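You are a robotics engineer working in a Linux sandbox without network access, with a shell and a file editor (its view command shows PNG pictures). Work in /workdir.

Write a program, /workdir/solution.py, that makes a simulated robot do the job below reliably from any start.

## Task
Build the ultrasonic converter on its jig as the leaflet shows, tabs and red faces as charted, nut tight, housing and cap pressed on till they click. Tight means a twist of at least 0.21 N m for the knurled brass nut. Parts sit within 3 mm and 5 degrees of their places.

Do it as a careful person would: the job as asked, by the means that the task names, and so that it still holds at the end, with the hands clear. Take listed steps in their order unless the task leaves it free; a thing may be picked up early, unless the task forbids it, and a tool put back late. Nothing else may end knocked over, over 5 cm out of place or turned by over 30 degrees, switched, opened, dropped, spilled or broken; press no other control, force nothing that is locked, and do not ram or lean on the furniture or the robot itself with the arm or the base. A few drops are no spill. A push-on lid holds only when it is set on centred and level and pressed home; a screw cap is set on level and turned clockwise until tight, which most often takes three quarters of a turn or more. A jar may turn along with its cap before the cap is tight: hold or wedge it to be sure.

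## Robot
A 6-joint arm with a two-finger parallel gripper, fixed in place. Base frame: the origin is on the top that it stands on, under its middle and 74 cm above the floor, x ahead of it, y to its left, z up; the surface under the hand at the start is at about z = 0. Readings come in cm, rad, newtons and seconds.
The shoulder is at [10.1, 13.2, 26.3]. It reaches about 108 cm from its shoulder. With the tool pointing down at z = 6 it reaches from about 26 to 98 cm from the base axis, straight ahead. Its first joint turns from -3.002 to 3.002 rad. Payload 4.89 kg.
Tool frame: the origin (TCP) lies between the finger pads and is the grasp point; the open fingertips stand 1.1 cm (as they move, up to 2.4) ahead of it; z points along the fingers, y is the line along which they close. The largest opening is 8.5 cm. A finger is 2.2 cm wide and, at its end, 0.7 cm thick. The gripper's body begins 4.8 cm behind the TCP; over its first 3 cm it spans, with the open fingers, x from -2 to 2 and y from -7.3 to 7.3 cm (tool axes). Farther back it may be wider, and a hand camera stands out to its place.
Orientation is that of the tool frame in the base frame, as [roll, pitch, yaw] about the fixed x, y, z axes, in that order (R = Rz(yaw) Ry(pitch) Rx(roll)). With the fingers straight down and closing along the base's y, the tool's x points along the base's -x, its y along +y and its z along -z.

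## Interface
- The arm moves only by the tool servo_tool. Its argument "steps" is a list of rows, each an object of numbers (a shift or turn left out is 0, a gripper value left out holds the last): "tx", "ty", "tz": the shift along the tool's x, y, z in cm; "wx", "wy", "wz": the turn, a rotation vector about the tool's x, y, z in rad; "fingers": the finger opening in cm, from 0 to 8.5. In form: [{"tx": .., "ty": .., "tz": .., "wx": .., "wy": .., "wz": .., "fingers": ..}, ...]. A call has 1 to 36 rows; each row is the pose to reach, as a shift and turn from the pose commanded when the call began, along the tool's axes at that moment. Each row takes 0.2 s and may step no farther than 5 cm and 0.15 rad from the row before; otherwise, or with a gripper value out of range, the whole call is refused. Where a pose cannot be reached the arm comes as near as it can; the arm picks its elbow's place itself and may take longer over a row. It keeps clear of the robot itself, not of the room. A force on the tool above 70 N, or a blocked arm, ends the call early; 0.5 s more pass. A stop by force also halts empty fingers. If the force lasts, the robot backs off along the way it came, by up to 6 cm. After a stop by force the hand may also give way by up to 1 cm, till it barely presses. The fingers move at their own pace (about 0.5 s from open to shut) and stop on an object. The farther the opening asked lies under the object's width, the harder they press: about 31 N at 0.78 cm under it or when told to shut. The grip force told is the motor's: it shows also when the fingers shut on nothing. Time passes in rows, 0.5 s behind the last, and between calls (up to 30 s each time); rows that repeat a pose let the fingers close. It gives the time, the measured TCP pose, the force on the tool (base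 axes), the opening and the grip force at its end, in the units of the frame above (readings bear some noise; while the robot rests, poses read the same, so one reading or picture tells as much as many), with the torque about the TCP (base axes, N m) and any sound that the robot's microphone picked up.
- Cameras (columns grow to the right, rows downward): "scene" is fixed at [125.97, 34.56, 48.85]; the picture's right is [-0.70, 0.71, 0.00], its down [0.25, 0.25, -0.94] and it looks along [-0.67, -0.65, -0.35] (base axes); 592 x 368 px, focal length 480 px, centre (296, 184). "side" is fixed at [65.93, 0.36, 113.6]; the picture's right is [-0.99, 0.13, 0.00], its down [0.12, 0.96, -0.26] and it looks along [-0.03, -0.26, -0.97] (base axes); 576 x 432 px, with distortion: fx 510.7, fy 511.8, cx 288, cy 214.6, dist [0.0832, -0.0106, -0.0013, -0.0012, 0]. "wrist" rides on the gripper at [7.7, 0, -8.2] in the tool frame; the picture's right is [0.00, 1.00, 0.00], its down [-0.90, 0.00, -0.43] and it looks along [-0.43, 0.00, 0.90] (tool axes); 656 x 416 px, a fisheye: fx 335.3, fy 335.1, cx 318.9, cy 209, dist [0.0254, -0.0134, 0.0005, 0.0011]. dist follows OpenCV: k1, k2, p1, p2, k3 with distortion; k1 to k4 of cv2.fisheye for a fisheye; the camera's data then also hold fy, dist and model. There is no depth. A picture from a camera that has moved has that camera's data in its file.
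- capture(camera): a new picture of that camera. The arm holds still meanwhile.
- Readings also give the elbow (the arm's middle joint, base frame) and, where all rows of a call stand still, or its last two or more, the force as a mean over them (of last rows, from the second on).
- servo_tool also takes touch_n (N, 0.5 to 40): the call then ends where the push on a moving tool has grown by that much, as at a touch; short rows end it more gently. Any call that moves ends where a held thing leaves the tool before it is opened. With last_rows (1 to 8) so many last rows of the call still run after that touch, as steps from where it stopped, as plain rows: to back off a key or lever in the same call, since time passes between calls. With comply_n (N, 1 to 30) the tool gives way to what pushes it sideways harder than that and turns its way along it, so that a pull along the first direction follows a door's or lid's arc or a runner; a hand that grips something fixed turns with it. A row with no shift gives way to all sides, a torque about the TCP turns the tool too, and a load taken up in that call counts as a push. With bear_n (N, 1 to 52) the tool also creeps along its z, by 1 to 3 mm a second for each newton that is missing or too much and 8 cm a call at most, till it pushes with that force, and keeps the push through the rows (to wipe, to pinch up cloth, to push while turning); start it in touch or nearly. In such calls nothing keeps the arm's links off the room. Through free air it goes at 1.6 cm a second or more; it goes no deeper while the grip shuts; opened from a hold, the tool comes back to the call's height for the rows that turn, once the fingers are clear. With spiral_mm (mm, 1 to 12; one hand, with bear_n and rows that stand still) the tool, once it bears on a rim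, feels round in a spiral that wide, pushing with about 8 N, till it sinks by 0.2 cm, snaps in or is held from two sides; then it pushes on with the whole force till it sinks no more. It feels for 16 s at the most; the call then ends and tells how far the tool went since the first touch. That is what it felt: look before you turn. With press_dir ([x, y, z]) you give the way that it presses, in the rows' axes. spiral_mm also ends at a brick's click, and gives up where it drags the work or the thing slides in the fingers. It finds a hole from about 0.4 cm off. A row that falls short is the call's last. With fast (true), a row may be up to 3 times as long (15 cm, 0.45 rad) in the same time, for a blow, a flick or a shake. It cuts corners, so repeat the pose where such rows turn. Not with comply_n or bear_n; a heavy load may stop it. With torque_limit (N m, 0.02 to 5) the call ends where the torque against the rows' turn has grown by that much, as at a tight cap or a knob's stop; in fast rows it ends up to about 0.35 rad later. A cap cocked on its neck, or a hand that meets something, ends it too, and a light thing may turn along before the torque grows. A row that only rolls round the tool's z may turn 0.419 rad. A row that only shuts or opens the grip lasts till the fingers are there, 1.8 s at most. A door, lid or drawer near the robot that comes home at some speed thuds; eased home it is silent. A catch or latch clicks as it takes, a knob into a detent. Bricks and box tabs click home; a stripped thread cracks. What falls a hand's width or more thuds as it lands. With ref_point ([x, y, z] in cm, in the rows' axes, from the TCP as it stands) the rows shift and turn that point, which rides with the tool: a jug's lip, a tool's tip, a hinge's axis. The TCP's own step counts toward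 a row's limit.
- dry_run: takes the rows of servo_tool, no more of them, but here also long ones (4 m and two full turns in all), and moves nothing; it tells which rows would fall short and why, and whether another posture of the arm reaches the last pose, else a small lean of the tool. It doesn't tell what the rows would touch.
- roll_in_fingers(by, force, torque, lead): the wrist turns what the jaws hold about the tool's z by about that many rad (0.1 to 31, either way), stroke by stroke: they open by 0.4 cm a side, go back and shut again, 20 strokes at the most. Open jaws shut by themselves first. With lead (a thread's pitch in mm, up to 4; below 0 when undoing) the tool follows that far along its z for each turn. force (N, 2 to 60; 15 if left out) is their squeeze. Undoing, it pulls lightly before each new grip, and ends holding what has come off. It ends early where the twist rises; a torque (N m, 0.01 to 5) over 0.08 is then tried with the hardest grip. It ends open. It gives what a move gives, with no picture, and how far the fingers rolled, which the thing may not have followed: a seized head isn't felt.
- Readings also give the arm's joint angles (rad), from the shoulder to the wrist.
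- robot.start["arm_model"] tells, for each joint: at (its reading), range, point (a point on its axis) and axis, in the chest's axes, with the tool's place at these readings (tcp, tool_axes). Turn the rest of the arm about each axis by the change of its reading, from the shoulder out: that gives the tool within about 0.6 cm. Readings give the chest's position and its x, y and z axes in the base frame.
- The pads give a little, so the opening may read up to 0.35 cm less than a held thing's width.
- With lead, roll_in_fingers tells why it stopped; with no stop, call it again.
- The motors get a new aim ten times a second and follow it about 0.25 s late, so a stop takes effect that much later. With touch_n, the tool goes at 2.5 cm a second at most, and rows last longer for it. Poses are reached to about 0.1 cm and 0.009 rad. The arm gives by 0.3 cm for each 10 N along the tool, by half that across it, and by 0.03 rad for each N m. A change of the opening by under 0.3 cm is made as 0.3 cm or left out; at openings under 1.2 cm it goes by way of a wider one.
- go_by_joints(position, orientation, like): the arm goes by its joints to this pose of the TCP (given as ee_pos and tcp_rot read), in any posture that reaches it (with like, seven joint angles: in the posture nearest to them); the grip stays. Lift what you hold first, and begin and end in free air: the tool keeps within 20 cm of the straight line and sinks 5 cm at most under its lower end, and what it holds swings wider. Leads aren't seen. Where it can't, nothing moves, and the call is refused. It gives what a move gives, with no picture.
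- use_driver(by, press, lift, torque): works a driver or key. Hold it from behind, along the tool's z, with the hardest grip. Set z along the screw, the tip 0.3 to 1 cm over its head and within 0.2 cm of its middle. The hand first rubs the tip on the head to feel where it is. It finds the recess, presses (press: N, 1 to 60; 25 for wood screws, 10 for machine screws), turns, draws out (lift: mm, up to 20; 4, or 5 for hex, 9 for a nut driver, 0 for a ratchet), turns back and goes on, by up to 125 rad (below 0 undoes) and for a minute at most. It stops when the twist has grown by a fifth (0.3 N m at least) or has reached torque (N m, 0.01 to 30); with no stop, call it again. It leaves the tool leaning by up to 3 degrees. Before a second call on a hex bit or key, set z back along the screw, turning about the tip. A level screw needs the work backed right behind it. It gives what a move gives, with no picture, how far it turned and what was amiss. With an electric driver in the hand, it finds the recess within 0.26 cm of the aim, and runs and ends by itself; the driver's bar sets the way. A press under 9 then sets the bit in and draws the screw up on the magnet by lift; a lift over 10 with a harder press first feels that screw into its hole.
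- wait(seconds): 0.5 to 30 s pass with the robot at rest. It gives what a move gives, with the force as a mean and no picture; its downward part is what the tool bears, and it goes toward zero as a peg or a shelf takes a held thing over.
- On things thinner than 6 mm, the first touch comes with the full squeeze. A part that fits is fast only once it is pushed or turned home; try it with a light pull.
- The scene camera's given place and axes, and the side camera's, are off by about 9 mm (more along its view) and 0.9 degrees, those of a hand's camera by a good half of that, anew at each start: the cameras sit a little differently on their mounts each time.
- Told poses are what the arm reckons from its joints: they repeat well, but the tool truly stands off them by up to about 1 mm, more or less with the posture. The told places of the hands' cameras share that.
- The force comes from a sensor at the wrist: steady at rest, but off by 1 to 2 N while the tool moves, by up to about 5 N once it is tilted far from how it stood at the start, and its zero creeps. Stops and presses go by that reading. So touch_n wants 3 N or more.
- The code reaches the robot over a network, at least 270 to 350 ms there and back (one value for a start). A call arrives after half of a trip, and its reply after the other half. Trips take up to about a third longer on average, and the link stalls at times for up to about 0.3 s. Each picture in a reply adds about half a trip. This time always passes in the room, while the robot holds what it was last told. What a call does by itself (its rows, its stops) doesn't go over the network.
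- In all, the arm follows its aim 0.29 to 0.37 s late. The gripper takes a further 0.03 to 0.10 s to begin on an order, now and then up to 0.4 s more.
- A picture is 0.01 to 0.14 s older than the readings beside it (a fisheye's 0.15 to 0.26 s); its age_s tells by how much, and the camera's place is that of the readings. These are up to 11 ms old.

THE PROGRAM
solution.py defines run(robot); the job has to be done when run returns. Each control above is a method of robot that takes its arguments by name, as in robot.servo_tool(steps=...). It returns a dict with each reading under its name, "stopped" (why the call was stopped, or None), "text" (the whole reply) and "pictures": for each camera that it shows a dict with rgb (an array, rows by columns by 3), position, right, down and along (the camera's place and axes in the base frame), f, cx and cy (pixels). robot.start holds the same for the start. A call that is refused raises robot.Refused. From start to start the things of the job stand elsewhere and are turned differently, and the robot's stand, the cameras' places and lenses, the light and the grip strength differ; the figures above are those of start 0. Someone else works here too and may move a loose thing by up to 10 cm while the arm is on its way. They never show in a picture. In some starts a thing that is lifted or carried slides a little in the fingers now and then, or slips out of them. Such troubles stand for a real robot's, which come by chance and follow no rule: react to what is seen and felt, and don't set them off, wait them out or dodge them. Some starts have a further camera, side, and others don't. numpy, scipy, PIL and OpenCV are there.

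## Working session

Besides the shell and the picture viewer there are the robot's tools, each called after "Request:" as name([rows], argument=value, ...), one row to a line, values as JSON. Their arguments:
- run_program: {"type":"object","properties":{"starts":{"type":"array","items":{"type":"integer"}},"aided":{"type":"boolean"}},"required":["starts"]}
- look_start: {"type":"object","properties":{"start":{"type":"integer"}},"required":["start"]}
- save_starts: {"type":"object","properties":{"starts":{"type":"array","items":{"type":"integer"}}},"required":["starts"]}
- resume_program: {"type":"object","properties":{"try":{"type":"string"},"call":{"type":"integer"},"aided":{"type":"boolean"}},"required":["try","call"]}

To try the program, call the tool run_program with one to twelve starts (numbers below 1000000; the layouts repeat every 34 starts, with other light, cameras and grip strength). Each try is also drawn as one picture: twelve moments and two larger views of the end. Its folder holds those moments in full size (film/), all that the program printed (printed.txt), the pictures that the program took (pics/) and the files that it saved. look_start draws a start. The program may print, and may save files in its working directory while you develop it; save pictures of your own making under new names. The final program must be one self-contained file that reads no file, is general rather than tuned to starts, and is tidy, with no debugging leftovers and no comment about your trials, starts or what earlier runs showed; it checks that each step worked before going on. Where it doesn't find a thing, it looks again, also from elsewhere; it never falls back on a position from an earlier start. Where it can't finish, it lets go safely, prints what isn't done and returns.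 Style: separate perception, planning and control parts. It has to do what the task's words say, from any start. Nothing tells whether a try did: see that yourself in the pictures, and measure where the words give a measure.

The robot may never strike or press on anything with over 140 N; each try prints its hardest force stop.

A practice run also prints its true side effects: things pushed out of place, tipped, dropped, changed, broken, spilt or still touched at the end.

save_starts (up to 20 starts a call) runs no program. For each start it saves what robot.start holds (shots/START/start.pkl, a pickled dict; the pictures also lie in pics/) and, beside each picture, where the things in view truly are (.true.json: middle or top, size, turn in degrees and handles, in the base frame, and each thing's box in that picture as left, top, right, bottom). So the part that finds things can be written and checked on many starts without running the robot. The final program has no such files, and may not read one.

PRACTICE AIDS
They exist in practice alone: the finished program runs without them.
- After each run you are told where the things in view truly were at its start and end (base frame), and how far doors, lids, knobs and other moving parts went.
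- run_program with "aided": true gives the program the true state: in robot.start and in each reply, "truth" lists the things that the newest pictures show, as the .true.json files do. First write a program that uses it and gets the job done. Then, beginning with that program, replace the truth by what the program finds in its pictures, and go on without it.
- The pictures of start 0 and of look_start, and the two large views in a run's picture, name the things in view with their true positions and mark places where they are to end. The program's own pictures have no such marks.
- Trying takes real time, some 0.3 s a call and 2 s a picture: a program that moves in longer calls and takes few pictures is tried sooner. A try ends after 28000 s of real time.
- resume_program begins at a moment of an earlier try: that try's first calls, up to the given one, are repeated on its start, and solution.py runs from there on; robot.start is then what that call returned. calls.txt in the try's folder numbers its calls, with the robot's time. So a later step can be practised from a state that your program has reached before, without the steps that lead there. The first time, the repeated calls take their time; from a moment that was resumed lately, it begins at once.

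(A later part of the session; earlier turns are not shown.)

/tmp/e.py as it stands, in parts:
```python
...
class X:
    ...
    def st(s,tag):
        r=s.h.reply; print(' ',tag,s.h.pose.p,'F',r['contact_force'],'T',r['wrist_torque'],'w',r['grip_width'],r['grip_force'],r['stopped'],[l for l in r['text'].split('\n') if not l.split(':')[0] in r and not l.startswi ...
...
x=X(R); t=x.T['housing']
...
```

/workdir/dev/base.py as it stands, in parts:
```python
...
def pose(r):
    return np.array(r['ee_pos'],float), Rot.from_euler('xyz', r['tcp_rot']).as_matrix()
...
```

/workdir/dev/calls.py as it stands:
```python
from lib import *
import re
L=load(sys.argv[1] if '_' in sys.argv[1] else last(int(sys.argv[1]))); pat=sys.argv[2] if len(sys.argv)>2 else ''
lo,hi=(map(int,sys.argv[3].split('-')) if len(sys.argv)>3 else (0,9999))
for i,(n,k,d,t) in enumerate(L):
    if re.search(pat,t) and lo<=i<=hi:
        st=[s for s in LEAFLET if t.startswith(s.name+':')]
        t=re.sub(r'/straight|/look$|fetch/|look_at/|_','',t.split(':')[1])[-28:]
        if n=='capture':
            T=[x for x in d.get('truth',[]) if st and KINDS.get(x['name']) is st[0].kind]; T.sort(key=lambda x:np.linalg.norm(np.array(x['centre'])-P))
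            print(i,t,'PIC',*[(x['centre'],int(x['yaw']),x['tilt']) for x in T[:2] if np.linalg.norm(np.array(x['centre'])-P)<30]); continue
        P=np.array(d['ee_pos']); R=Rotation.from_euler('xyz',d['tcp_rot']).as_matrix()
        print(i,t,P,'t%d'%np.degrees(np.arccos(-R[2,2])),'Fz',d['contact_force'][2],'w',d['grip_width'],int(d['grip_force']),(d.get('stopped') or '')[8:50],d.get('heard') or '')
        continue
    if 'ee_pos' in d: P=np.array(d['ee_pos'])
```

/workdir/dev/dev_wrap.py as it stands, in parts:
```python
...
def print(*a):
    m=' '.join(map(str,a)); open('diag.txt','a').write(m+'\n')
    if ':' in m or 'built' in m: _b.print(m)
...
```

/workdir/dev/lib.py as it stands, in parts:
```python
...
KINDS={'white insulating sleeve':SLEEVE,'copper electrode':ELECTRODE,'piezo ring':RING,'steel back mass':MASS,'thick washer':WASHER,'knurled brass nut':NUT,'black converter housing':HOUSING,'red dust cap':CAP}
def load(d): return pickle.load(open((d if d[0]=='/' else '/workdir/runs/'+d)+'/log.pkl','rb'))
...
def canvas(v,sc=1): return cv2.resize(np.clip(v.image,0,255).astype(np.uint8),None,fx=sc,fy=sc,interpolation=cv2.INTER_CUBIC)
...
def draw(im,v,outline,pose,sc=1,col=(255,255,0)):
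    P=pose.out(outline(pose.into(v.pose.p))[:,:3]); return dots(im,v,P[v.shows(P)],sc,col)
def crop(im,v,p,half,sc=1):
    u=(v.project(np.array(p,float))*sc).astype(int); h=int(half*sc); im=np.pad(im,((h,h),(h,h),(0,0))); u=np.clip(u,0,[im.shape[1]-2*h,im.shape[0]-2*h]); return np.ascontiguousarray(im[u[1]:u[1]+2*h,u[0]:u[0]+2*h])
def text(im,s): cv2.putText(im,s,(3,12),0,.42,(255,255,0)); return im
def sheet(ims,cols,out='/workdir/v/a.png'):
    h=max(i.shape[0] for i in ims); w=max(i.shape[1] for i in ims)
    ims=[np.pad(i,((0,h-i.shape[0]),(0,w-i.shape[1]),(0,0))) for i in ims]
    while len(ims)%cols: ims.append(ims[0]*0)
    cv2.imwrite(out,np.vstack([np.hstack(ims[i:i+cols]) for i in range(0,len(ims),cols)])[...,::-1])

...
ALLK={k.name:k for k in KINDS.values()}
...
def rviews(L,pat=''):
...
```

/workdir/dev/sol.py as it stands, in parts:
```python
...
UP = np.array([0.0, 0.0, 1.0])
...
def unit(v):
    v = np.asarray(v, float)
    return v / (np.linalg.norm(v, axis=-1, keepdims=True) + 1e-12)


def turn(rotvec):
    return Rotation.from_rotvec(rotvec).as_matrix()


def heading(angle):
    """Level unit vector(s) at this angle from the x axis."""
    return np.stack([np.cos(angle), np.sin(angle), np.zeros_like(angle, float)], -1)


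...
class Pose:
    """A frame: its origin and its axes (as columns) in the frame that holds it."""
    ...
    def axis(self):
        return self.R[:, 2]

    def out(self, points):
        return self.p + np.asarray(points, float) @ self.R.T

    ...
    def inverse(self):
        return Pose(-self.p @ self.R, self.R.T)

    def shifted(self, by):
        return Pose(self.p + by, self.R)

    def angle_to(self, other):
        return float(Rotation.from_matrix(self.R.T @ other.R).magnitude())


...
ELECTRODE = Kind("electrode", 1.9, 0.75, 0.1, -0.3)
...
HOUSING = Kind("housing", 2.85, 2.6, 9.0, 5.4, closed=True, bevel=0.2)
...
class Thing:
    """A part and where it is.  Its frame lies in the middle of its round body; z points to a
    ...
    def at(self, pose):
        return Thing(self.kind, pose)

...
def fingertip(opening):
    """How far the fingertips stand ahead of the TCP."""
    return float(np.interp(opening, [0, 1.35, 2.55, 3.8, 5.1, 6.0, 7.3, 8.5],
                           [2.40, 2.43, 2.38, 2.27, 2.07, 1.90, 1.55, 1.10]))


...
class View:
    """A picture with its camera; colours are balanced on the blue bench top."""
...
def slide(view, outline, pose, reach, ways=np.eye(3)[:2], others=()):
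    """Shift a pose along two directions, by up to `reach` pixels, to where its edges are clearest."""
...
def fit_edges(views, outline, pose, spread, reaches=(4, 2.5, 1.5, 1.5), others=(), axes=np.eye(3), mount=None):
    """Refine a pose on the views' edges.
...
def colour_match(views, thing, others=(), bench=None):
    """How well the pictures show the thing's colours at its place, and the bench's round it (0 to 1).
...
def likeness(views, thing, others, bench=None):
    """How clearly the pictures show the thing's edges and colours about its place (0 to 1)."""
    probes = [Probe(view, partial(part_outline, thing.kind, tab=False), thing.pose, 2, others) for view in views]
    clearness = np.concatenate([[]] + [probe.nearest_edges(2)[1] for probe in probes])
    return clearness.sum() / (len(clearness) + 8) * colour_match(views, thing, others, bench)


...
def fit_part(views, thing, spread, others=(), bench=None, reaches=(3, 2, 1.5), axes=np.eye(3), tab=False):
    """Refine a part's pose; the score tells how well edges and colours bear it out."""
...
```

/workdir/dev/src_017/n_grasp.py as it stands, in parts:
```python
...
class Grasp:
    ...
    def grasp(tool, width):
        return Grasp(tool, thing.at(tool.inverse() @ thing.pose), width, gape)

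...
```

View /workdir/v/a.png

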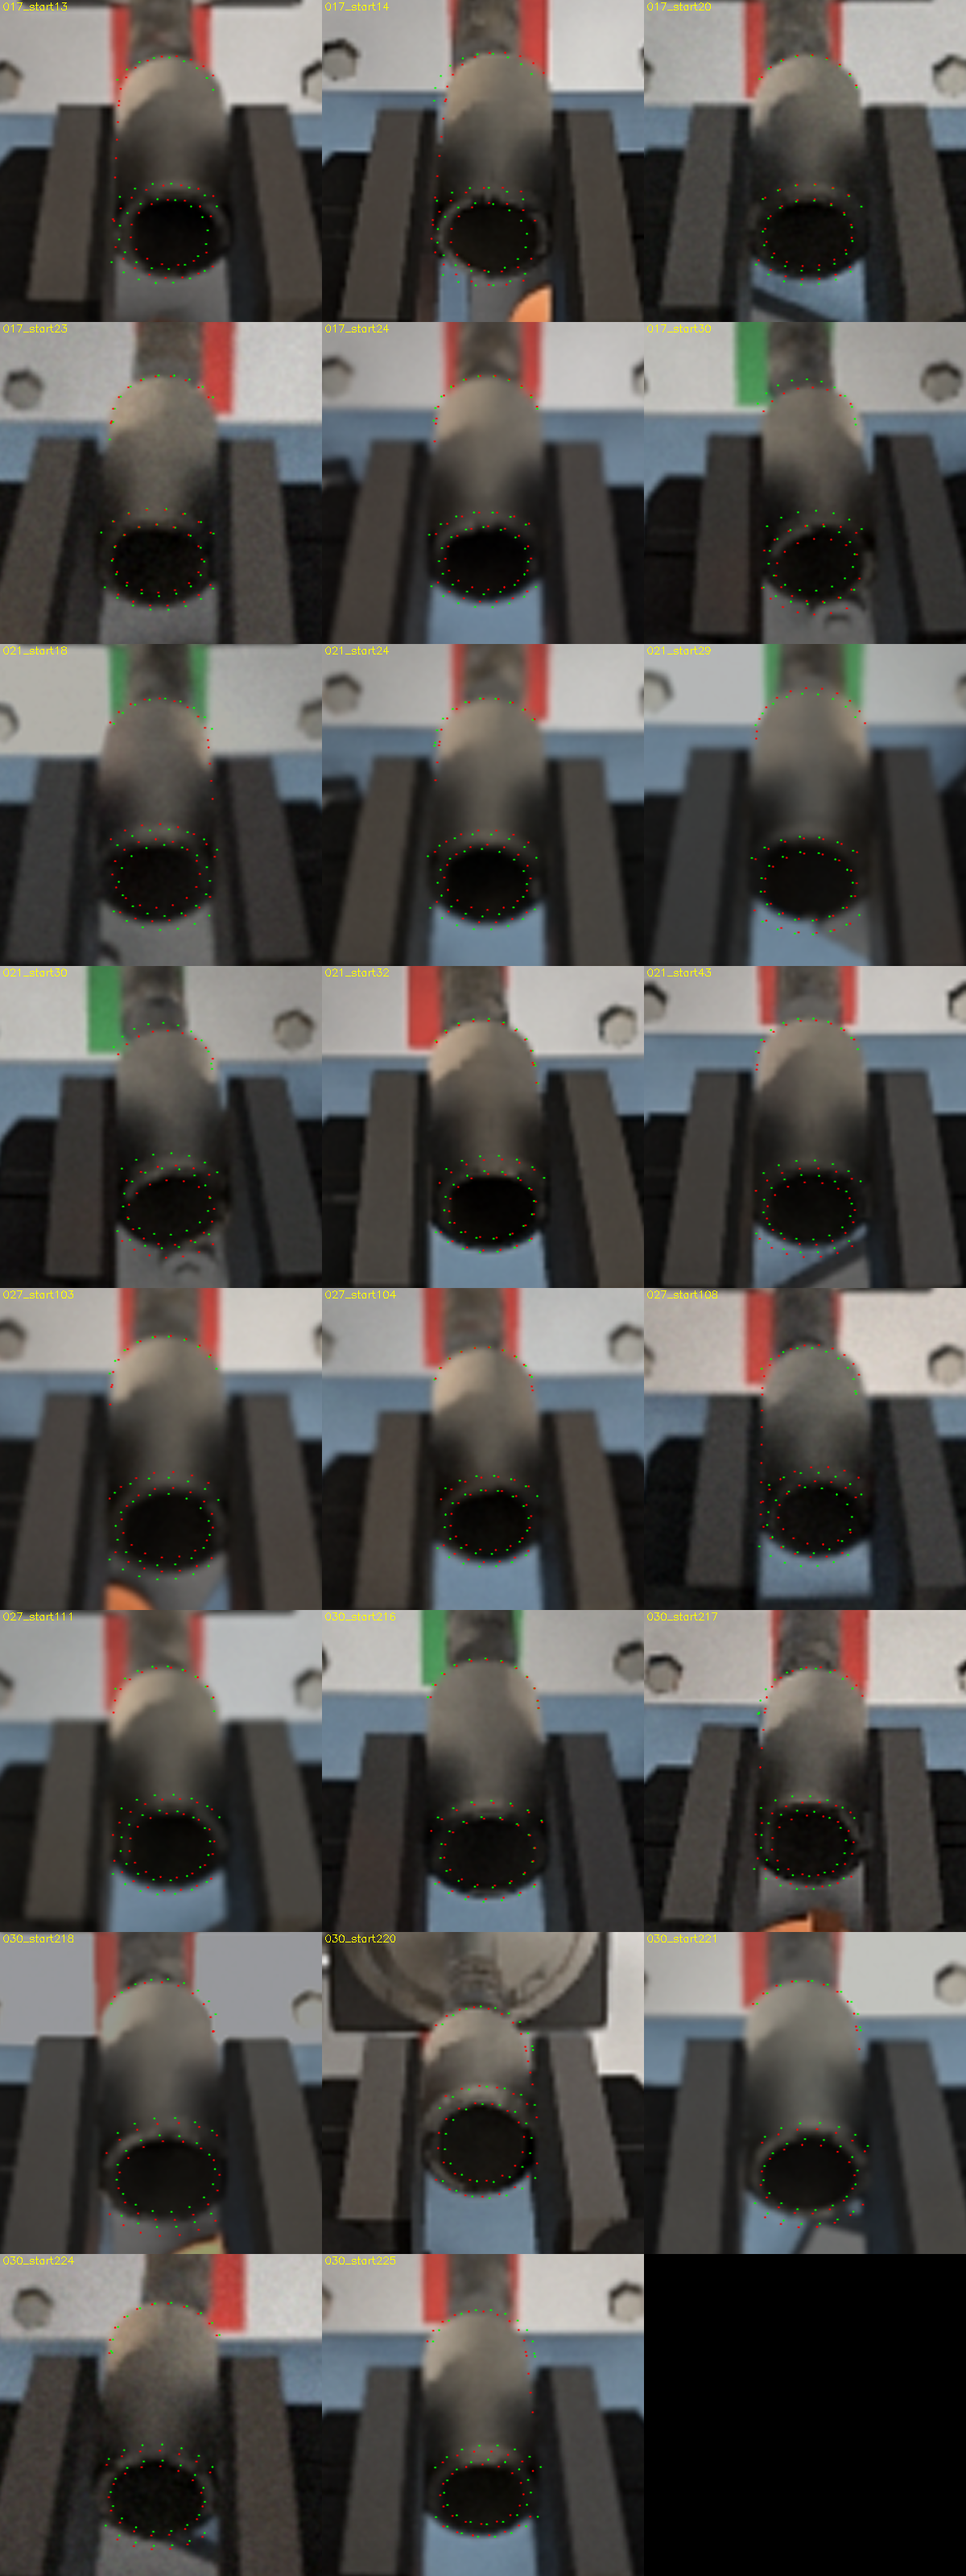

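```bash
cd /workdir/dev; export OMP_NUM_THREADS=1; cat > k6.py <<'E'
from lib import *
rows=[]
for d in sorted(glob.glob('/workdir/runs/*/log.pkl')):
    run=d.split('/')[-2]
    if run[:3] not in sys.argv[1:]: continue
    L=load(run); V=rviews(L,'check_load')
    for v in V:
        if v.grasp is None: continue
        thing=v.grasp.load.at(v.hand@v.grasp.load.pose)
        outline, axes = partial(part_outline, thing.kind, tab=False), v.hand.R
        kept = fit_edges([v], outline, thing.pose, (0.15, 0.1, 0.03, 0.01, 0.02, 1e-3), (8, 5, 3, 2, 1.5), axes=axes)
        sunk = slide(v, outline, thing.pose, 22, np.array([UP, axes[:, 1]]))
        slid = fit_edges([v], outline, sunk, (0.15, 0.1, 0.4, 0.02, 0.15, 1e-3), (6, 4, 3, 2, 1.5), axes=axes)
        T=[x for x in v.truth if KINDS.get(x['name']) is thing.kind]; T=min(T,key=lambda x:np.linalg.norm(np.array(x['centre'])-thing.pose.p),default=None)
        rows.append(dict(run=run,i=v.index,tag=v.tag,kind=thing.kind.name,nom=thing.pose,kept=kept,slid=slid,eye=v.pose.p,hand=v.hand,T=T))
    del L,V
pickle.dump(rows,open('held.pkl','wb')); print(len(rows))
E
python k6.py 021 022 023 024 025 026 027 030
cat > k7.py <<'E'
from lib import *
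rows=pickle.load(open('held.pkl','rb'))
for r in rows:
    k,s,n=r['kept'],r['slid'],r['nom']; d=s.pose.p-k.pose.p; ac=np.linalg.norm(np.cross(d,unit(k.pose.p-r['eye'])))
    mv=np.linalg.norm(k.pose.p-n.p)
    old=mv>0.3 or s.support>k.support+(0.03 if np.linalg.norm(d)>0.3 else 0.2)
    if old:
        T=r['T']; e=''
        if T: e='true dz %.2f tilt %s'%(T['centre'][2]-n.p[2]-{'electrode':0.55,'housing':0.65}.get(r['kind'],0),T['tilt'])
        print(r['run'][:3],r['run'][9:],r['i'],r['kind'][:6],'mv %.2f d %.2f ac %.2f'%(mv,np.linalg.norm(d),ac),'sup %.2f %.2f'%(k.support,s.support),'dz %.2f rot %.0f'%(s.pose.p[2]-n.p[2],np.degrees(s.pose.angle_to(n))),e)
E
python k7.py
```

```text
638
021 18 37 sleeve mv 0.07 d 0.48 ac 0.09 sup 0.44 0.55 dz -0.44 rot 0 true dz -0.03 tilt 0
021 18 62 electr mv 0.16 d 0.31 ac 0.01 sup 0.53 0.71 dz -0.27 rot 4 true dz -0.11 tilt 3
021 24 38 sleeve mv 0.07 d 0.41 ac 0.09 sup 0.43 0.59 dz -0.37 rot 0 true dz -0.03 tilt 0
021 24 353 cap mv 0.10 d 0.03 ac 0.02 sup 0.62 0.82 dz 0.01 rot 3 true dz 0.05 tilt 0
021 26 428 cap mv 0.11 d 0.33 ac 0.01 sup 0.61 0.81 dz 0.31 rot 4 true dz 0.02 tilt 0
021 26 443 cap mv 0.15 d 0.27 ac 0.02 sup 0.63 0.85 dz 0.22 rot 3 true dz 0.19 tilt 0
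021 29 115 electr mv 0.15 d 0.38 ac 0.01 sup 0.53 0.80 dz -0.31 rot 5 true dz -0.14 tilt 4
021 29 166 electr mv 0.13 d 0.96 ac 0.71 sup 0.12 0.15 dz 0.68 rot 2 true dz 1.80 tilt 46
021 29 173 electr mv 0.11 d 0.97 ac 0.68 sup 0.09 0.18 dz -0.92 rot 3 true dz 1.15 tilt 47
021 29 181 electr mv 0.00 d 1.05 ac 0.64 sup 0.00 0.04 dz 1.00 rot 1 true dz 3.06 tilt 59
021 32 37 sleeve mv 0.05 d 0.37 ac 0.03 sup 0.45 0.59 dz -0.31 rot 2 true dz 0.07 tilt 1
021 51 183 electr mv 0.31 d 0.87 ac 0.80 sup 0.18 0.41 dz 0.76 rot 1 true dz 0.32 tilt 9
021 51 190 electr mv 0.44 d 0.53 ac 0.11 sup 0.36 0.63 dz 0.32 rot 7 true dz 0.11 tilt 8
027 103 38 sleeve mv 0.06 d 0.35 ac 0.09 sup 0.48 0.53 dz -0.31 rot 0 true dz -0.01 tilt 0
027 103 145 electr mv 0.03 d 1.06 ac 0.70 sup 0.55 0.63 dz -1.06 rot 5 true dz 0.05 tilt 0
027 104 37 sleeve mv 0.05 d 0.50 ac 0.08 sup 0.41 0.54 dz -0.43 rot 2 true dz 0.05 tilt 0
027 104 148 piezo  mv 0.05 d 0.31 ac 0.01 sup 0.54 0.72 dz -0.28 rot 2 true dz 0.01 tilt 179
027 104 259 piezo  mv 0.04 d 0.36 ac 0.01 sup 0.52 0.69 dz -0.31 rot 2 true dz -0.01 tilt 180
027 104 408 cap mv 0.17 d 0.35 ac 0.01 sup 0.68 0.79 dz 0.27 rot 5 true dz -0.00 tilt 0
027 104 423 cap mv 0.04 d 0.02 ac 0.01 sup 0.60 0.81 dz 0.01 rot 5 true dz 0.06 tilt 0
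027 105 101 electr mv 0.16 d 0.46 ac 0.01 sup 0.59 0.85 dz -0.39 rot 8 true dz -0.27 tilt 7
027 107 204 electr mv 0.10 d 0.02 ac 0.02 sup 0.50 0.71 dz 0.03 rot 3 true dz 0.09 tilt 4
027 107 215 electr mv 0.16 d 0.86 ac 0.78 sup 0.21 0.79 dz 0.75 rot 4 true dz 0.94 tilt 3
027 107 223 electr mv 0.13 d 0.96 ac 0.76 sup 0.21 0.79 dz 0.92 rot 1 true dz 1.01 tilt 2
027 108 37 sleeve mv 0.11 d 0.47 ac 0.05 sup 0.45 0.60 dz -0.41 rot 1 true dz -0.01 tilt 0
027 109 358 cap mv 0.09 d 0.46 ac 0.04 sup 0.57 0.84 dz 0.44 rot 4 true dz 0.12 tilt 0
027 109 373 cap mv 0.04 d 0.20 ac 0.02 sup 0.55 0.78 dz 0.15 rot 4 true dz 0.06 tilt 0
027 111 35 sleeve mv 0.09 d 0.60 ac 0.06 sup 0.47 0.52 dz -0.52 rot 3 true dz -0.07 tilt 0
027 112 137 piezo  mv 0.21 d 0.30 ac 0.01 sup 0.56 0.63 dz 0.28 rot 1 true dz 0.45 tilt 180
027 113 345 cap mv 0.15 d 0.44 ac 0.02 sup 0.57 0.69 dz 0.39 rot 3 true dz 0.05 tilt 1
030 216 36 sleeve mv 0.03 d 0.35 ac 0.02 sup 0.47 0.53 dz -0.29 rot 1 
030 216 327 cap mv 0.10 d 0.28 ac 0.02 sup 0.47 0.80 dz 0.27 rot 4 
030 217 37 sleeve mv 0.06 d 0.49 ac 0.03 sup 0.55 0.61 dz -0.40 rot 4 
030 217 88 electr mv 0.21 d 0.90 ac 0.71 sup 0.50 0.60 dz -0.89 rot 6 
030 217 118 electr mv 0.17 d 0.95 ac 0.71 sup 0.51 0.55 dz -0.92 rot 4 
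030 217 224 electr mv 0.09 d 0.91 ac 0.69 sup 0.48 0.65 dz -0.90 rot 5 
030 217 252 electr mv 0.32 d 0.67 ac 0.36 sup 0.36 0.60 dz 0.63 rot 2 
030 217 260 electr mv 0.12 d 0.52 ac 0.40 sup 0.30 0.50 dz 0.43 rot 8 
030 217 263 electr mv 0.17 d 1.10 ac 0.99 sup 0.32 0.43 dz -1.03 rot 4 
030 217 365 electr mv 0.15 d 0.35 ac 0.27 sup 0.47 0.58 dz 0.33 rot 0 
030 217 501 housin mv 0.30 d 1.56 ac 0.64 sup 0.30 0.45 dz -1.30 rot 1 
030 218 36 sleeve mv 0.06 d 0.33 ac 0.03 sup 0.45 0.55 dz 0.28 rot 2 
030 218 43 sleeve mv 0.14 d 0.42 ac 0.02 sup 0.50 0.55 dz 0.37 rot 0 
030 218 50 sleeve mv 0.12 d 0.34 ac 0.02 sup 0.51 0.58 dz 0.30 rot 0 
030 218 66 sleeve mv 0.03 d 0.30 ac 0.02 sup 0.47 0.52 dz -0.25 rot 3 
030 219 317 cap mv 0.08 d 0.42 ac 0.01 sup 0.61 0.80 dz 0.42 rot 3 
030 220 37 sleeve mv 0.04 d 0.11 ac 0.08 sup 0.31 0.57 dz -0.09 rot 0 
030 220 208 back m mv 0.12 d 0.18 ac 0.00 sup 0.43 0.66 dz 0.20 rot 2 
030 222 306 cap mv 0.13 d 0.39 ac 0.01 sup 0.74 0.80 dz 0.39 rot 1 
030 224 135 electr mv 0.09 d 0.31 ac 0.22 sup 0.24 0.62 dz -0.22 rot 1 
030 225 41 sleeve mv 0.11 d 0.44 ac 0.06 sup 0.40 0.54 dz -0.37 rot 3 
```

```bash
cd /workdir/dev; export OMP_NUM_THREADS=1; cat > k8.py <<'E'
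from lib import *
rows=pickle.load(open('held.pkl','rb')); ims=[]
for run,ids in (('027_start103',[145]),('030_start217',[88,118,224,252,260,263,365,501])):
    L=load(run); V={v.index:v for v in rviews(L,'check_load')}
    for i in ids:
        r=[r for r in rows if r['run']==run and r['i']==i][0]; v=V[i]; K=ALLK[r['kind']]; sc=2 if K is not HOUSING else 1
        im=canvas(v,sc); o=partial(part_outline,K); draw(im,v,o,r['kept'].pose,sc,(0,255,0)); draw(im,v,o,r['slid'].pose,sc,(0,128,255)); ims.append(text(crop(im,v,r['nom'].p,190/sc,sc),run[9:]+' %d'%i))
    del L,V
sheet(ims,3)
E
python k8.py; python calls.py 030_start217 '^electrode 1' 80-125 | cut -c1-120
```

```text
80 bring/isthere PIC
81 bring/take/reachin [ 31.7  -73.84   7.23] t0 Fz 0.1 w 2.48 0  
82 bring/take/reachin [ 31.74 -73.81   4.61] t0 Fz 0.3 w 2.48 0  
83 bring/take/grip/fingers [ 31.74 -73.81   4.62] t0 Fz 0.5 w 0.99 20  
84 bring/take [ 31.74 -73.8   11.68] t0 Fz -0.5 w 0.99 20  
85 bring/aim/travel [ 27.87 -43.26  18.3 ] t0 Fz -0.5 w 0.99 20  
86 bring/aim/travel [ 27.58 -41.59  18.1 ] t0 Fz -0.3 w 0.99 20  
87 bring/aim [ 27.54 -41.52  16.6 ] t0 Fz -0.2 w 0.99 20  
88 bring/aim/checkload PIC
89 bring/aim [ 27.42 -41.17  17.21] t6 Fz -0.7 w 0.99 20  
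90 bring/aim/checkload PIC
91 bring/aim [ 27.09 -41.25  17.22] t6 Fz -0.8 w 0.99 20  
92 bring/aim/checkload PIC
93 bring/stack/threadon [ 26.94 -41.28  16.45] t5 Fz -0.3 w 0.99 20  
94 ring/stack/threadon/feeldown [ 26.85 -41.33  15.78] t5 Fz -0.1 w 0.99 21  
95 bring/stack/threadon [ 26.91 -41.21  12.39] t5 Fz -0.2 w 0.99 20  
96 ring/stack/threadon/feeldown [ 26.93 -41.23  11.67] t5 Fz 0.3 w 0.99 21  
97 ring/stack/threadon/feeldown [ 26.89 -41.28  10.84] t5 Fz -1.0 w 0.99 21 in row 8: the force on the tool changed by 
98 tack/threadon/feeldown/shift [ 26.88 -41.26  11.18] t5 Fz -1.0 w 0.99 20  
99 ring/stack/threadon/feeldown [ 26.91 -41.27  11.23] t5 Fz -0.3 w 0.99 20  
100 ring/stack/threadon/feeldown [ 27.03 -41.25   9.26] t5 Fz 2.5 w 0.99 20  
101 bring/stack/letgo/fingers [ 27.03 -41.26   9.25] t5 Fz 0.7 w 2.52 0  
102 inspect/shift [ 27.11 -41.23  17.51] t5 Fz 0.0 w 2.52 0  
103 inspect PIC
104 inspect/travel [ 26.83 -44.58  17.42] t17 Fz -0.7 w 8.53 0  
105 inspect/look PIC
106 inspect/travel [ 27.64 -44.22  16.86] t11 Fz -0.7 w 8.53 0  
107 inspect/travel [ 28.36 -44.54  17.47] t17 Fz -0.7 w 8.53 0  
108 inspect/look PIC
109 inspect/travel [ 28.16 -43.39  17.4 ] t17 Fz 0.4 w 8.53 0  
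110 inspect/look PIC
111 bring/travel [ 27.14 -41.6   15.69] t0 Fz -0.7 w 2.52 0  
112 bring/take/reachin [ 27.25 -41.57  11.12] t0 Fz 0.1 w 2.52 0  
113 bring/take/reachin [ 27.16 -41.6    8.66] t0 Fz -0.2 w 2.52 0  
114 bring/take/grip/fingers [ 27.16 -41.6    8.66] t0 Fz -0.4 w 0.99 21  
115 bring/take [ 27.09 -41.62  22.22] t0 Fz -1.2 w 0.99 21  
116 bring/aim/travel [ 27.62 -41.51  18.13] t0 Fz -0.5 w 0.99 21  
117 bring/aim [ 27.56 -41.56  16.63] t0 Fz 0.5 w 0.99 21  
118 bring/aim/checkload PIC
119 bring/shift [ 27.58 -41.56  17.87] t0 Fz -0.7 w 0.99 20  
120 bring/checkload PIC
121 bring/aim/travel [ 28.47 -41.54  18.84] t4 Fz -0.5 w 0.99 21  
122 bring/aim [ 28.42 -41.46  17.39] t4 Fz 0.1 w 0.99 21  
123 bring/aim/checkload PIC
124 bring/stack/threadon [ 28.48 -41.41  16.66] t5 Fz -0.2 w 0.99 21  
125 ring/stack/threadon/feeldown [ 28.49 -41.44  15.9 ] t5 Fz 0.0 w 0.99 21  
```

View /workdir/v/a.png

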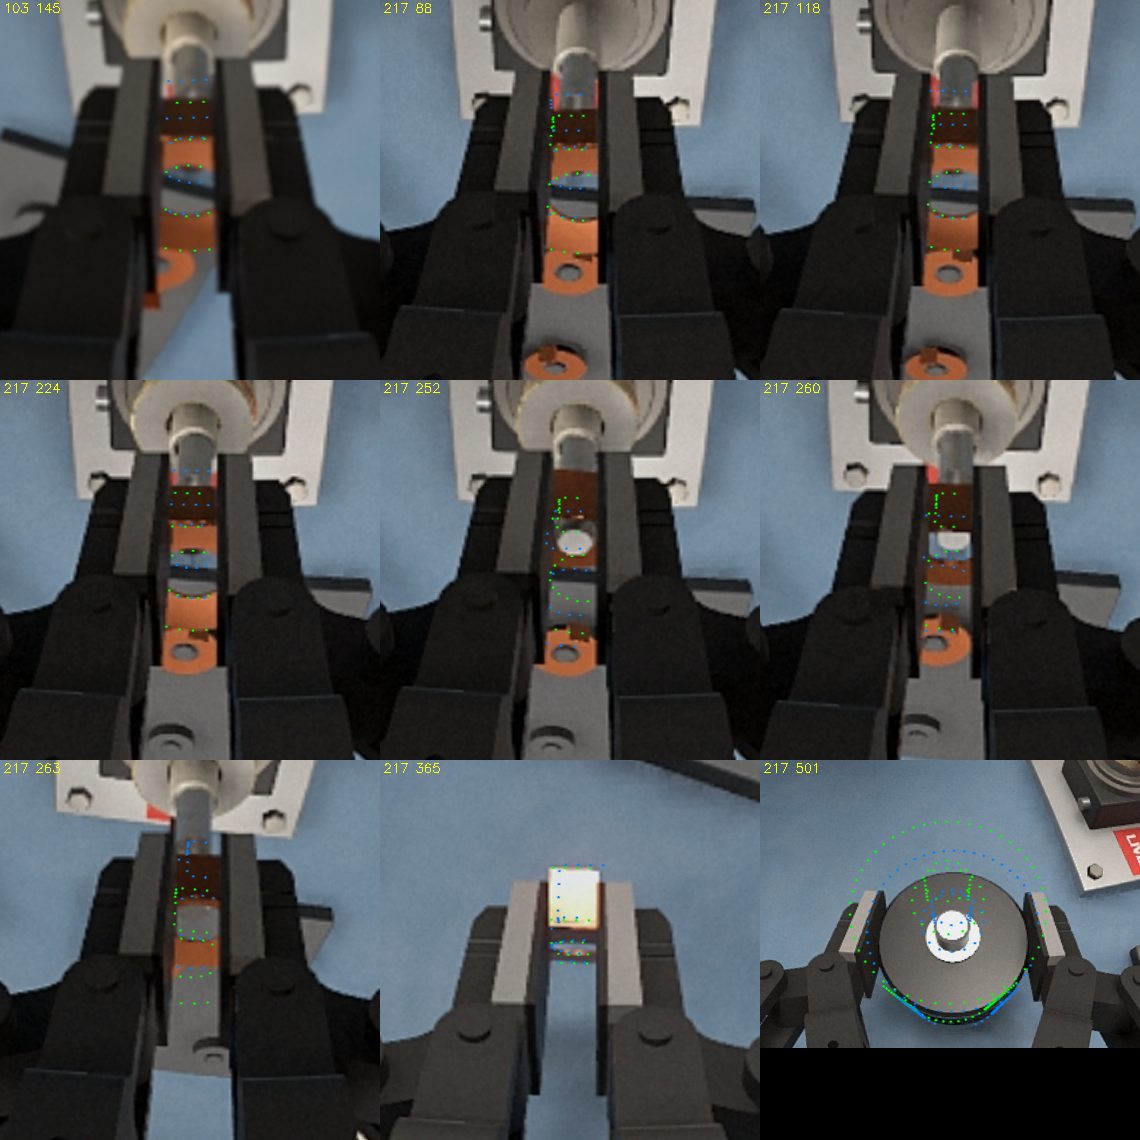

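```bash
cd /workdir/dev; export OMP_NUM_THREADS=1; cat > k9.py <<'E'
from lib import *
rows=pickle.load(open('held.pkl','rb')); H=[]
for run in sorted({r['run'] for r in rows}):
    L=load(run); V={v.index:v for v in rviews(L,'check_load')}
    for r in rows:
        if r['run']!=run: continue
        v=V[r['i']]; K=ALLK[r['kind']]
        r['ck'],r['cs']=[colour_match([v],Thing(K,r[k].pose)) for k in('kept','slid')]
        s=[d for n,k,d,t in L[:r['i']] if 'ee_pos' in d][-1]
        r['pic']=(L[r['i']][2]['pictures']['wrist'],v.st['mount'],v.hand,v.opening)
    del L,V
pickle.dump(rows,open('held.pkl','wb'))
for r in rows:
    k,s,n=r['kept'],r['slid'],r['nom']; d=s.pose.p-k.pose.p; ac=np.linalg.norm(np.cross(d,unit(k.pose.p-r['eye'])))
    mv=np.linalg.norm(k.pose.p-n.p)
    old=mv>0.3 or s.support>k.support+(0.03 if np.linalg.norm(d)>0.3 else 0.2)
    if ac>0.15 and (old or s.support>k.support-0.1):
        T=r['T']; e=''
        if T: e='true dz %.2f tilt %s'%(T['centre'][2]-n.p[2]-{'electrode':0.55,'housing':0.65}.get(r['kind'],0),T['tilt'])
        print(r['run'][:3],r['run'][9:],r['i'],r['kind'][:6],int(old),'mv %.2f ac %.2f'%(mv,ac),'sup %.2f %.2f'%(k.support,s.support),'col %.2f %.2f'%(r['ck'],r['cs']),'dz %.2f rot %.0f'%(s.pose.p[2]-n.p[2],np.degrees(s.pose.angle_to(n))),e)
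E
python k9.py; python calls.py 030_start217 '^housing' | cut -c1-120
```

```text
021 29 53 sleeve 0 mv 0.07 ac 0.16 sup 0.46 0.44 col 0.84 0.99 dz -0.54 rot 9 true dz -0.00 tilt 0
021 29 166 electr 1 mv 0.13 ac 0.71 sup 0.12 0.15 col 0.03 0.02 dz 0.68 rot 2 true dz 1.80 tilt 46
021 29 169 electr 0 mv 0.12 ac 0.55 sup 0.15 0.16 col 0.04 0.04 dz 0.22 rot 3 true dz 1.14 tilt 48
021 29 173 electr 1 mv 0.11 ac 0.68 sup 0.09 0.18 col 0.02 0.02 dz -0.92 rot 3 true dz 1.15 tilt 47
021 29 179 electr 0 mv 0.26 ac 0.36 sup 0.15 0.15 col 0.02 0.02 dz 0.88 rot 3 true dz 3.16 tilt 58
021 29 181 electr 1 mv 0.00 ac 0.64 sup 0.00 0.04 col 0.02 0.02 dz 1.00 rot 1 true dz 3.06 tilt 59
021 43 55 electr 0 mv 0.01 ac 0.16 sup 0.51 0.61 col 0.92 0.94 dz -0.05 rot 2 true dz 0.07 tilt 1
021 51 183 electr 1 mv 0.31 ac 0.80 sup 0.18 0.41 col 0.42 0.92 dz 0.76 rot 1 true dz 0.32 tilt 9
027 103 143 electr 0 mv 0.07 ac 0.72 sup 0.63 0.65 col 0.92 0.44 dz -0.97 rot 5 true dz 0.03 tilt 1
027 103 145 electr 1 mv 0.03 ac 0.70 sup 0.55 0.63 col 0.93 0.44 dz -1.06 rot 5 true dz 0.05 tilt 0
027 103 150 electr 0 mv 0.01 ac 0.21 sup 0.36 0.41 col 0.56 0.42 dz -0.00 rot 0 true dz 1.03 tilt 5
027 103 175 electr 0 mv 0.13 ac 0.67 sup 0.52 0.47 col 0.93 0.50 dz -0.80 rot 6 true dz 0.05 tilt 1
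027 107 212 electr 0 mv 0.08 ac 0.69 sup 0.22 0.21 col 0.43 0.98 dz 1.02 rot 2 true dz 1.10 tilt 2
027 107 215 electr 1 mv 0.16 ac 0.78 sup 0.21 0.79 col 0.52 0.98 dz 0.75 rot 4 true dz 0.94 tilt 3
027 107 223 electr 1 mv 0.13 ac 0.76 sup 0.21 0.79 col 0.42 0.98 dz 0.92 rot 1 true dz 1.01 tilt 2
027 111 170 electr 0 mv 0.15 ac 0.19 sup 0.42 0.58 col 0.92 0.93 dz 0.06 rot 2 true dz 0.08 tilt 1
027 111 172 electr 0 mv 0.05 ac 0.26 sup 0.43 0.47 col 0.93 0.94 dz -0.02 rot 2 true dz 0.06 tilt 1
030 217 88 electr 1 mv 0.21 ac 0.71 sup 0.50 0.60 col 0.94 0.44 dz -0.89 rot 6 
030 217 118 electr 1 mv 0.17 ac 0.71 sup 0.51 0.55 col 0.94 0.42 dz -0.92 rot 4 
030 217 146 electr 0 mv 0.15 ac 0.71 sup 0.59 0.54 col 0.90 0.42 dz -0.87 rot 6 
030 217 224 electr 1 mv 0.09 ac 0.69 sup 0.48 0.65 col 0.93 0.42 dz -0.90 rot 5 
030 217 252 electr 1 mv 0.32 ac 0.36 sup 0.36 0.60 col 0.11 0.68 dz 0.63 rot 2 
030 217 254 electr 0 mv 0.10 ac 1.28 sup 0.44 0.38 col 0.50 0.37 dz -0.13 rot 6 
030 217 260 electr 1 mv 0.12 ac 0.40 sup 0.30 0.50 col 0.37 0.45 dz 0.43 rot 8 
030 217 263 electr 1 mv 0.17 ac 0.99 sup 0.32 0.43 col 0.07 0.92 dz -1.03 rot 4 
030 217 365 electr 1 mv 0.15 ac 0.27 sup 0.47 0.58 col 0.50 0.50 dz 0.33 rot 0 
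030 217 501 housin 1 mv 0.30 ac 0.64 sup 0.30 0.45 col 0.18 0.17 dz -1.30 rot 1 
030 224 135 electr 1 mv 0.09 ac 0.22 sup 0.24 0.62 col 0.93 0.92 dz -0.22 rot 1 
030 227 135 electr 0 mv 0.07 ac 0.65 sup 0.58 0.59 col 0.92 0.42 dz -0.84 rot 6 
477 bring/travel [ 11.17 -55.74   9.89] t0 Fz 1.1 w 7.24 0  
478 bring/isthere PIC
479 bring/take/reachin [ 11.14 -55.65   5.42] t0 Fz 1.0 w 7.24 0  
480 bring/take/reachin [ 11.11 -55.66   2.9 ] t0 Fz 1.2 w 7.24 0  
481 bring/take/grip/fingers [ 11.1  -55.66   2.91] t0 Fz 0.8 w 5.64 31  
482 bring/take [ 11.16 -55.67   9.93] t0 Fz -0.9 w 5.64 31  
483 bring/park/travel [ 13.53 -56.18   6.19] t0 Fz 1.3 w 4.72 3 in row 15: the held thing left the tool; t 
484 notedrop/letgo/fingers [ 13.52 -56.17   6.19] t0 Fz 0.6 w 7.28 0  
485 notedrop [ 13.53 -56.17  11.17] t0 Fz 0.0 w 7.28 0  
486 bring/stock/search/travel [ 12.15 -56.18  24.24] t0 Fz 0.4 w 8.53 0  
487 bring/stock/search/look PIC
488 rch/takestock/examine/travel [ 10.64 -56.29  19.24] t0 Fz 1.2 w 8.53 0  
489 earch/takestock/examine/look PIC
490 rch/takestock/examine/travel [ 11.31 -53.41  19.08] t14 Fz 1.1 w 8.53 0  
491 earch/takestock/examine/look PIC
492 rch/takestock/examine/travel [ 14.72 -56.32  19.  ] t13 Fz 0.5 w 8.53 0  
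493 earch/takestock/examine/look PIC
494 bring/travel [ 16.94 -56.07   9.29] t30 Fz 1.5 w 7.24 0  
495 bring/isthere PIC
496 bring/take/reachin [ 14.7  -56.15   5.41] t30 Fz 0.3 w 7.24 0  
497 bring/take/reachin [ 13.51 -56.3    3.16] t29 Fz 0.2 w 7.24 0  
498 bring/take/grip/fingers [ 13.52 -56.3    3.17] t30 Fz 0.7 w 5.52 32  
499 bring/take [ 16.21 -56.05   9.47] t29 Fz -0.8 w 5.52 32  
500 bring/park/travel [ 12.59 -56.52   9.29] t60 Fz 3.4 w 5.52 33  
501 bring/park/checkload PIC
502 bring/park [ 12.56 -56.53   9.27] t59 Fz 2.3 w 5.52 32 in row 2: the force on the tool changed by 
503 bring/park/lower/shift [ 12.57 -56.54   9.28] t59 Fz 2.0 w 5.52 32 in row 3: the force on the tool changed by 
504 bring/park/lower/shift [ 12.59 -56.53   9.32] t60 Fz 0.3 w 5.52 32  
505 ing/park/lower/letgo/fingers [ 12.59 -56.53   9.32] t60 Fz 2.0 w 7.28 0  
506 bring/park/lower [ 11.55 -62.46  12.85] t60 Fz 1.6 w 7.28 0  
507 bring/travel [ 12.85 -56.24  14.39] t0 Fz 1.3 w 7.28 0  
508 bring/isthere PIC
509 bring/take/reachin [ 12.74 -56.24   9.86] t0 Fz 0.6 w 7.28 0  
510 bring/take/reachin [ 12.74 -56.18   7.34] t0 Fz 1.1 w 7.28 0  
511 bring/take/grip/fingers [ 12.74 -56.17   7.36] t0 Fz 0.6 w 5.52 32  
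512 bring/take [ 12.69 -56.15  14.38] t0 Fz -1.1 w 5.52 32  
513 bring/aim/travel [ 27.62 -44.11  22.72] t0 Fz -0.1 w 5.52 32  
514 bring/aim [ 27.58 -44.08  21.35] t0 Fz -0.7 w 5.52 32  
515 bring/aim/checkload PIC
516 bring/presson [ 27.49 -43.96  20.74] t0 Fz 0.0 w 5.52 32  
517 bring/presson/feeldown [ 27.5  -44.02  12.45] t0 Fz -0.4 w 5.52 32  
518 bring/presson/presshome [ 27.49 -44.06  12.09] t1 Fz 18.9 w 5.52 32  snap
519 bring/presson/presshome [ 27.48 -44.05  12.09] t1 Fz 4.8 w 5.52 31  
520 bring/presson/letgo/fingers [ 27.48 -44.05  12.08] t1 Fz 0.6 w 7.24 0  
521 inspect/shift [ 27.53 -44.    17.31] t0 Fz 0.0 w 7.24 0  
522 inspect PIC
523 inspect/travel [ 27.55 -40.87  24.37] t17 Fz 0.8 w 8.53 0  
524 inspect/look PIC
```

```bash
cd /workdir/dev; export OMP_NUM_THREADS=1; cat > k10.py <<'E'
from lib import *
rows=pickle.load(open('held.pkl','rb')); t0=time.time()
for r in rows:
    pic,m,h,o=r['pic']; v=View(pic,m,h,o); K=ALLK[r['kind']]; thing=Thing(K,r['nom']); axes=h.R
    pivot=Pose(h.out([0,0,fingertip(o)-0.5]))
    swings=[pivot@Pose(np.zeros(3),turn(a*axes[:,1]))@pivot.inverse()@thing.pose for a in np.arange(-1.0,1.01,0.125)]
    R=[thing.at(p.shifted(z*UP)) for p in swings for z in np.arange(-2.4,1.3,0.2)]
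    cm=np.array([colour_match([v],t) for t in R]); R=[R[i] for i in np.argsort(-cm)[:150]]
    R.sort(key=lambda t:-likeness([v],t,()))
    r['wide']=[fit_part([v],t,(0.15,0.1,0.2,0.02,0.1,1e-3),reaches=(4,3,2,1.5),axes=axes) for t in R[:6]]
    r['wide']=[(s.thing.pose,s.score) for s in r['wide']]
print((time.time()-t0)/len(rows)); pickle.dump(rows,open('held.pkl','wb'))
E
python k10.py; cat > k11.py <<'E'
from lib import *
rows=pickle.load(open('held.pkl','rb'))
for r in rows:
    k,s,n=r['kept'],r['slid'],r['nom']; ks=k.support*r['ck']; ss=s.support*r['cs']; p,ws=max(r['wide'],key=lambda w:w[1])
    d=p.p-k.pose.p; ac=np.linalg.norm(np.cross(d,unit(k.pose.p-r['eye'])))
    if ws>ks+0.05 and (ac>0.15 or np.linalg.norm(d)>0.7) or ks<0.2:
        T=r['T']; e=''
        if T: e='true dz %.2f tilt %s'%(T['centre'][2]-n.p[2]-{'electrode':0.55,'housing':0.65}.get(r['kind'],0),T['tilt'])
        print(r['run'][:3],r['run'][9:],r['i'],r['kind'][:6],'ac %.2f'%ac,'k %.2f s %.2f w %.2f'%(ks,ss,ws),'dz %.2f lean %.0f'%(p.p[2]-n.p[2],np.degrees(np.arccos(p.axis[2]))),e)
E
python k11.py
```

```text
0.32907122728592925
021 18 206 electr ac 0.05 k 0.19 s 0.20 w 0.15 dz 0.58 lean 17 true dz -0.05 tilt 1
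021 18 208 electr ac 2.06 k 0.04 s 0.04 w 0.04 dz -1.73 lean 50 true dz -0.03 tilt 0
021 24 320 housin ac 0.17 k 0.21 s 0.24 w 0.27 dz 0.65 lean 1 true dz -0.05 tilt 0
021 29 53 sleeve ac 0.17 k 0.39 s 0.43 w 0.49 dz -0.27 lean 3 true dz -0.00 tilt 0
021 29 166 electr ac 1.42 k 0.00 s 0.00 w 0.31 dz 2.22 lean 48 true dz 1.80 tilt 46
021 29 169 electr ac 0.52 k 0.01 s 0.01 w 0.38 dz 0.37 lean 45 true dz 1.14 tilt 48
021 29 171 electr ac 0.50 k 0.01 s 0.01 w 0.40 dz 0.31 lean 45 true dz 1.14 tilt 48
021 29 173 electr ac 0.46 k 0.00 s 0.00 w 0.33 dz 0.15 lean 44 true dz 1.15 tilt 47
021 29 179 electr ac 1.12 k 0.00 s 0.00 w 0.37 dz 3.40 lean 48 true dz 3.16 tilt 58
021 29 181 electr ac 1.58 k 0.00 s 0.00 w 0.18 dz 3.71 lean 46 true dz 3.06 tilt 59
021 30 37 sleeve ac 0.93 k 0.49 s 0.53 w 0.57 dz 1.34 lean 37 true dz 0.01 tilt 1
021 31 38 sleeve ac 0.85 k 0.36 s 0.38 w 0.48 dz -2.14 lean 30 true dz 0.06 tilt 0
021 43 36 sleeve ac 0.21 k 0.35 s 0.31 w 0.45 dz -0.21 lean 11 true dz -0.04 tilt 0
021 43 330 housin ac 0.33 k 0.12 s 0.12 w 0.05 dz 0.65 lean 9 true dz -0.18 tilt 1
021 51 183 electr ac 0.62 k 0.07 s 0.37 w 0.54 dz 0.48 lean 8 true dz 0.32 tilt 9
027 103 147 electr ac 0.68 k 0.26 s 0.22 w 0.50 dz 1.03 lean 1 true dz 1.05 tilt 0
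027 103 150 electr ac 0.65 k 0.20 s 0.17 w 0.60 dz 0.57 lean 10 true dz 1.03 tilt 5
027 107 212 electr ac 0.77 k 0.09 s 0.21 w 0.76 dz 0.99 lean 3 true dz 1.10 tilt 2
027 107 215 electr ac 0.78 k 0.11 s 0.77 w 0.77 dz 0.75 lean 3 true dz 0.94 tilt 3
027 107 223 electr ac 0.75 k 0.09 s 0.77 w 0.77 dz 0.94 lean 1 true dz 1.01 tilt 2
027 108 345 housin ac 0.34 k 0.15 s 0.16 w 0.13 dz 1.02 lean 2 true dz -0.06 tilt 0
027 109 373 cap ac 0.44 k 0.38 s 0.54 w 0.47 dz -0.78 lean 34 true dz 0.06 tilt 0
027 111 35 sleeve ac 0.81 k 0.34 s 0.50 w 0.50 dz -1.73 lean 29 true dz -0.07 tilt 0
027 111 76 electr ac 0.18 k 0.42 s 0.49 w 0.56 dz -0.13 lean 4 true dz -0.03 tilt 2
027 111 172 electr ac 0.20 k 0.40 s 0.44 w 0.59 dz -0.14 lean 3 true dz 0.06 tilt 1
030 217 90 electr ac 0.70 k 0.53 s 0.43 w 0.62 dz 0.77 lean 9 
030 217 92 electr ac 0.67 k 0.21 s 0.23 w 0.61 dz 0.69 lean 10 
030 217 120 electr ac 0.68 k 0.36 s 0.34 w 0.54 dz 1.00 lean 2 
030 217 123 electr ac 0.65 k 0.23 s 0.15 w 0.64 dz 0.52 lean 7 
030 217 224 electr ac 0.54 k 0.45 s 0.27 w 0.57 dz -0.62 lean 37 
030 217 226 electr ac 0.66 k 0.29 s 0.28 w 0.54 dz 0.72 lean 2 
030 217 229 electr ac 0.64 k 0.25 s 0.23 w 0.61 dz 0.52 lean 8 
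030 217 252 electr ac 1.10 k 0.04 s 0.41 w 0.40 dz -0.89 lean 21 
030 217 260 electr ac 0.68 k 0.11 s 0.23 w 0.43 dz -0.59 lean 16 
030 217 263 electr ac 0.82 k 0.02 s 0.40 w 0.58 dz -0.80 lean 5 
030 217 365 electr ac 0.03 k 0.24 s 0.29 w 0.39 dz -0.72 lean 63 
030 217 501 housin ac 1.03 k 0.05 s 0.08 w 0.12 dz -2.96 lean 1 
030 222 36 sleeve ac 0.63 k 0.38 s 0.48 w 0.54 dz 0.64 lean 40 
030 223 271 housin ac 0.28 k 0.36 s 0.42 w 0.47 dz 0.38 lean 14 
030 225 367 housin ac 0.25 k 0.06 s 0.07 w 0.09 dz 1.05 lean 0 
030 227 272 housin ac 0.02 k 0.16 s 0.19 w 0.17 dz -0.02 lean 1 
```

```bash
cd /workdir/dev; export OMP_NUM_THREADS=1; cat > k12.py <<'E'
from lib import *
rows=pickle.load(open('held.pkl','rb')); E={}
for r in rows:
    T=r['T']
    if not T or '_aim' not in r['tag']: continue
    k,s,n=r['kept'],r['slid'],r['nom']; ks=k.support*r['ck']; p,ws=max(r['wide'],key=lambda w:w[1])
    if T['tilt']%180>12 and T['tilt']%180<168: continue
    foot=T['foot_top_z'][0]; K=ALLK[r['kind']]
    dz=T['centre'][2]-n.p[2]-{'electrode':0.55,'housing':0.65}.get(r['kind'],0)
    c=np.array(T['centre'],float)
    if K is ELECTRODE: c=c-0.25*heading(np.radians(T['yaw']))
    x=r['hand'].R[:,0]
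    e=[(q.p-c)@x for q in (n,k.pose,p)]
    E.setdefault(r['kind'],[]).append(e)
    if abs(dz)>0.17 and ks>0.1: print(r['run'][:3],r['run'][9:],r['i'],r['kind'][:6],'true dz %.2f tilt %d'%(dz,T['tilt']),'k %.2f w %.2f'%(ks,ws),'wide dz %.2f'%(p.p[2]-n.p[2]),'x err nom/kept/wide',np.array(e))
for k,e in E.items(): print(k,len(e),'mean',np.mean(e,0),'rms',np.sqrt(np.mean(np.square(e),0)),'med',np.median(np.abs(e),0))
E
python k12.py
```

```text
021 26 443 cap true dz 0.19 tilt 0 k 0.56 w 0.76 wide dz 0.21 x err nom/kept/wide [-0.04 -0.17  0.  ]
021 29 370 washer true dz 0.39 tilt 1 k 0.71 w 0.75 wide dz 0.08 x err nom/kept/wide [-0.02 -0.18 -0.13]
021 32 39 sleeve true dz 0.34 tilt 2 k 0.52 w 0.56 wide dz -0.13 x err nom/kept/wide [-0.13 -0.14 -0.24]
021 51 186 electr true dz -0.41 tilt 8 k 0.57 w 0.57 wide dz -0.01 x err nom/kept/wide [0.3  0.31 0.31]
027 103 150 electr true dz 1.03 tilt 5 k 0.20 w 0.60 wide dz 0.57 x err nom/kept/wide [-0.15 -0.15 -0.52]
027 104 39 sleeve true dz 0.39 tilt 2 k 0.50 w 0.55 wide dz -0.17 x err nom/kept/wide [-0.34 -0.32 -0.43]
027 105 101 electr true dz -0.27 tilt 7 k 0.58 w 0.84 wide dz -0.38 x err nom/kept/wide [ 0.04  0.2  -0.01]
027 107 215 electr true dz 0.94 tilt 3 k 0.11 w 0.77 wide dz 0.75 x err nom/kept/wide [0.56 0.68 0.14]
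027 111 37 sleeve true dz 0.53 tilt 3 k 0.51 w 0.53 wide dz -0.23 x err nom/kept/wide [-0.32 -0.3  -0.45]
027 112 140 piezo  true dz 0.18 tilt 180 k 0.64 w 0.65 wide dz 0.05 x err nom/kept/wide [-0.07 -0.09 -0.06]
sleeve 25 mean [-0.01 -0.03 -0.13] rms [0.12 0.12 0.22] med [0.07 0.08 0.17]
electrode 128 mean [ 0.01  0.01 -0.03] rms [0.1  0.11 0.27] med [0.05 0.06 0.06]
piezo ring 89 mean [-0.   -0.01 -0.08] rms [0.08 0.07 0.11] med [0.06 0.06 0.08]
back mass 22 mean [-0.01  0.02  0.05] rms [0.09 0.08 0.08] med [0.07 0.06 0.05]
washer 22 mean [ 0.03 -0.03 -0.04] rms [0.08 0.09 0.1 ] med [0.07 0.07 0.06]
nut 23 mean [-0.01 -0.    0.05] rms [0.08 0.07 0.09] med [0.07 0.04 0.06]
housing 21 mean [-0.04 -0.05 -0.03] rms [0.08 0.09 0.09] med [0.05 0.05 0.06]
cap 24 mean [-0.03 -0.05 -0.04] rms [0.08 0.09 0.1 ] med [0.05 0.07 0.07]
```

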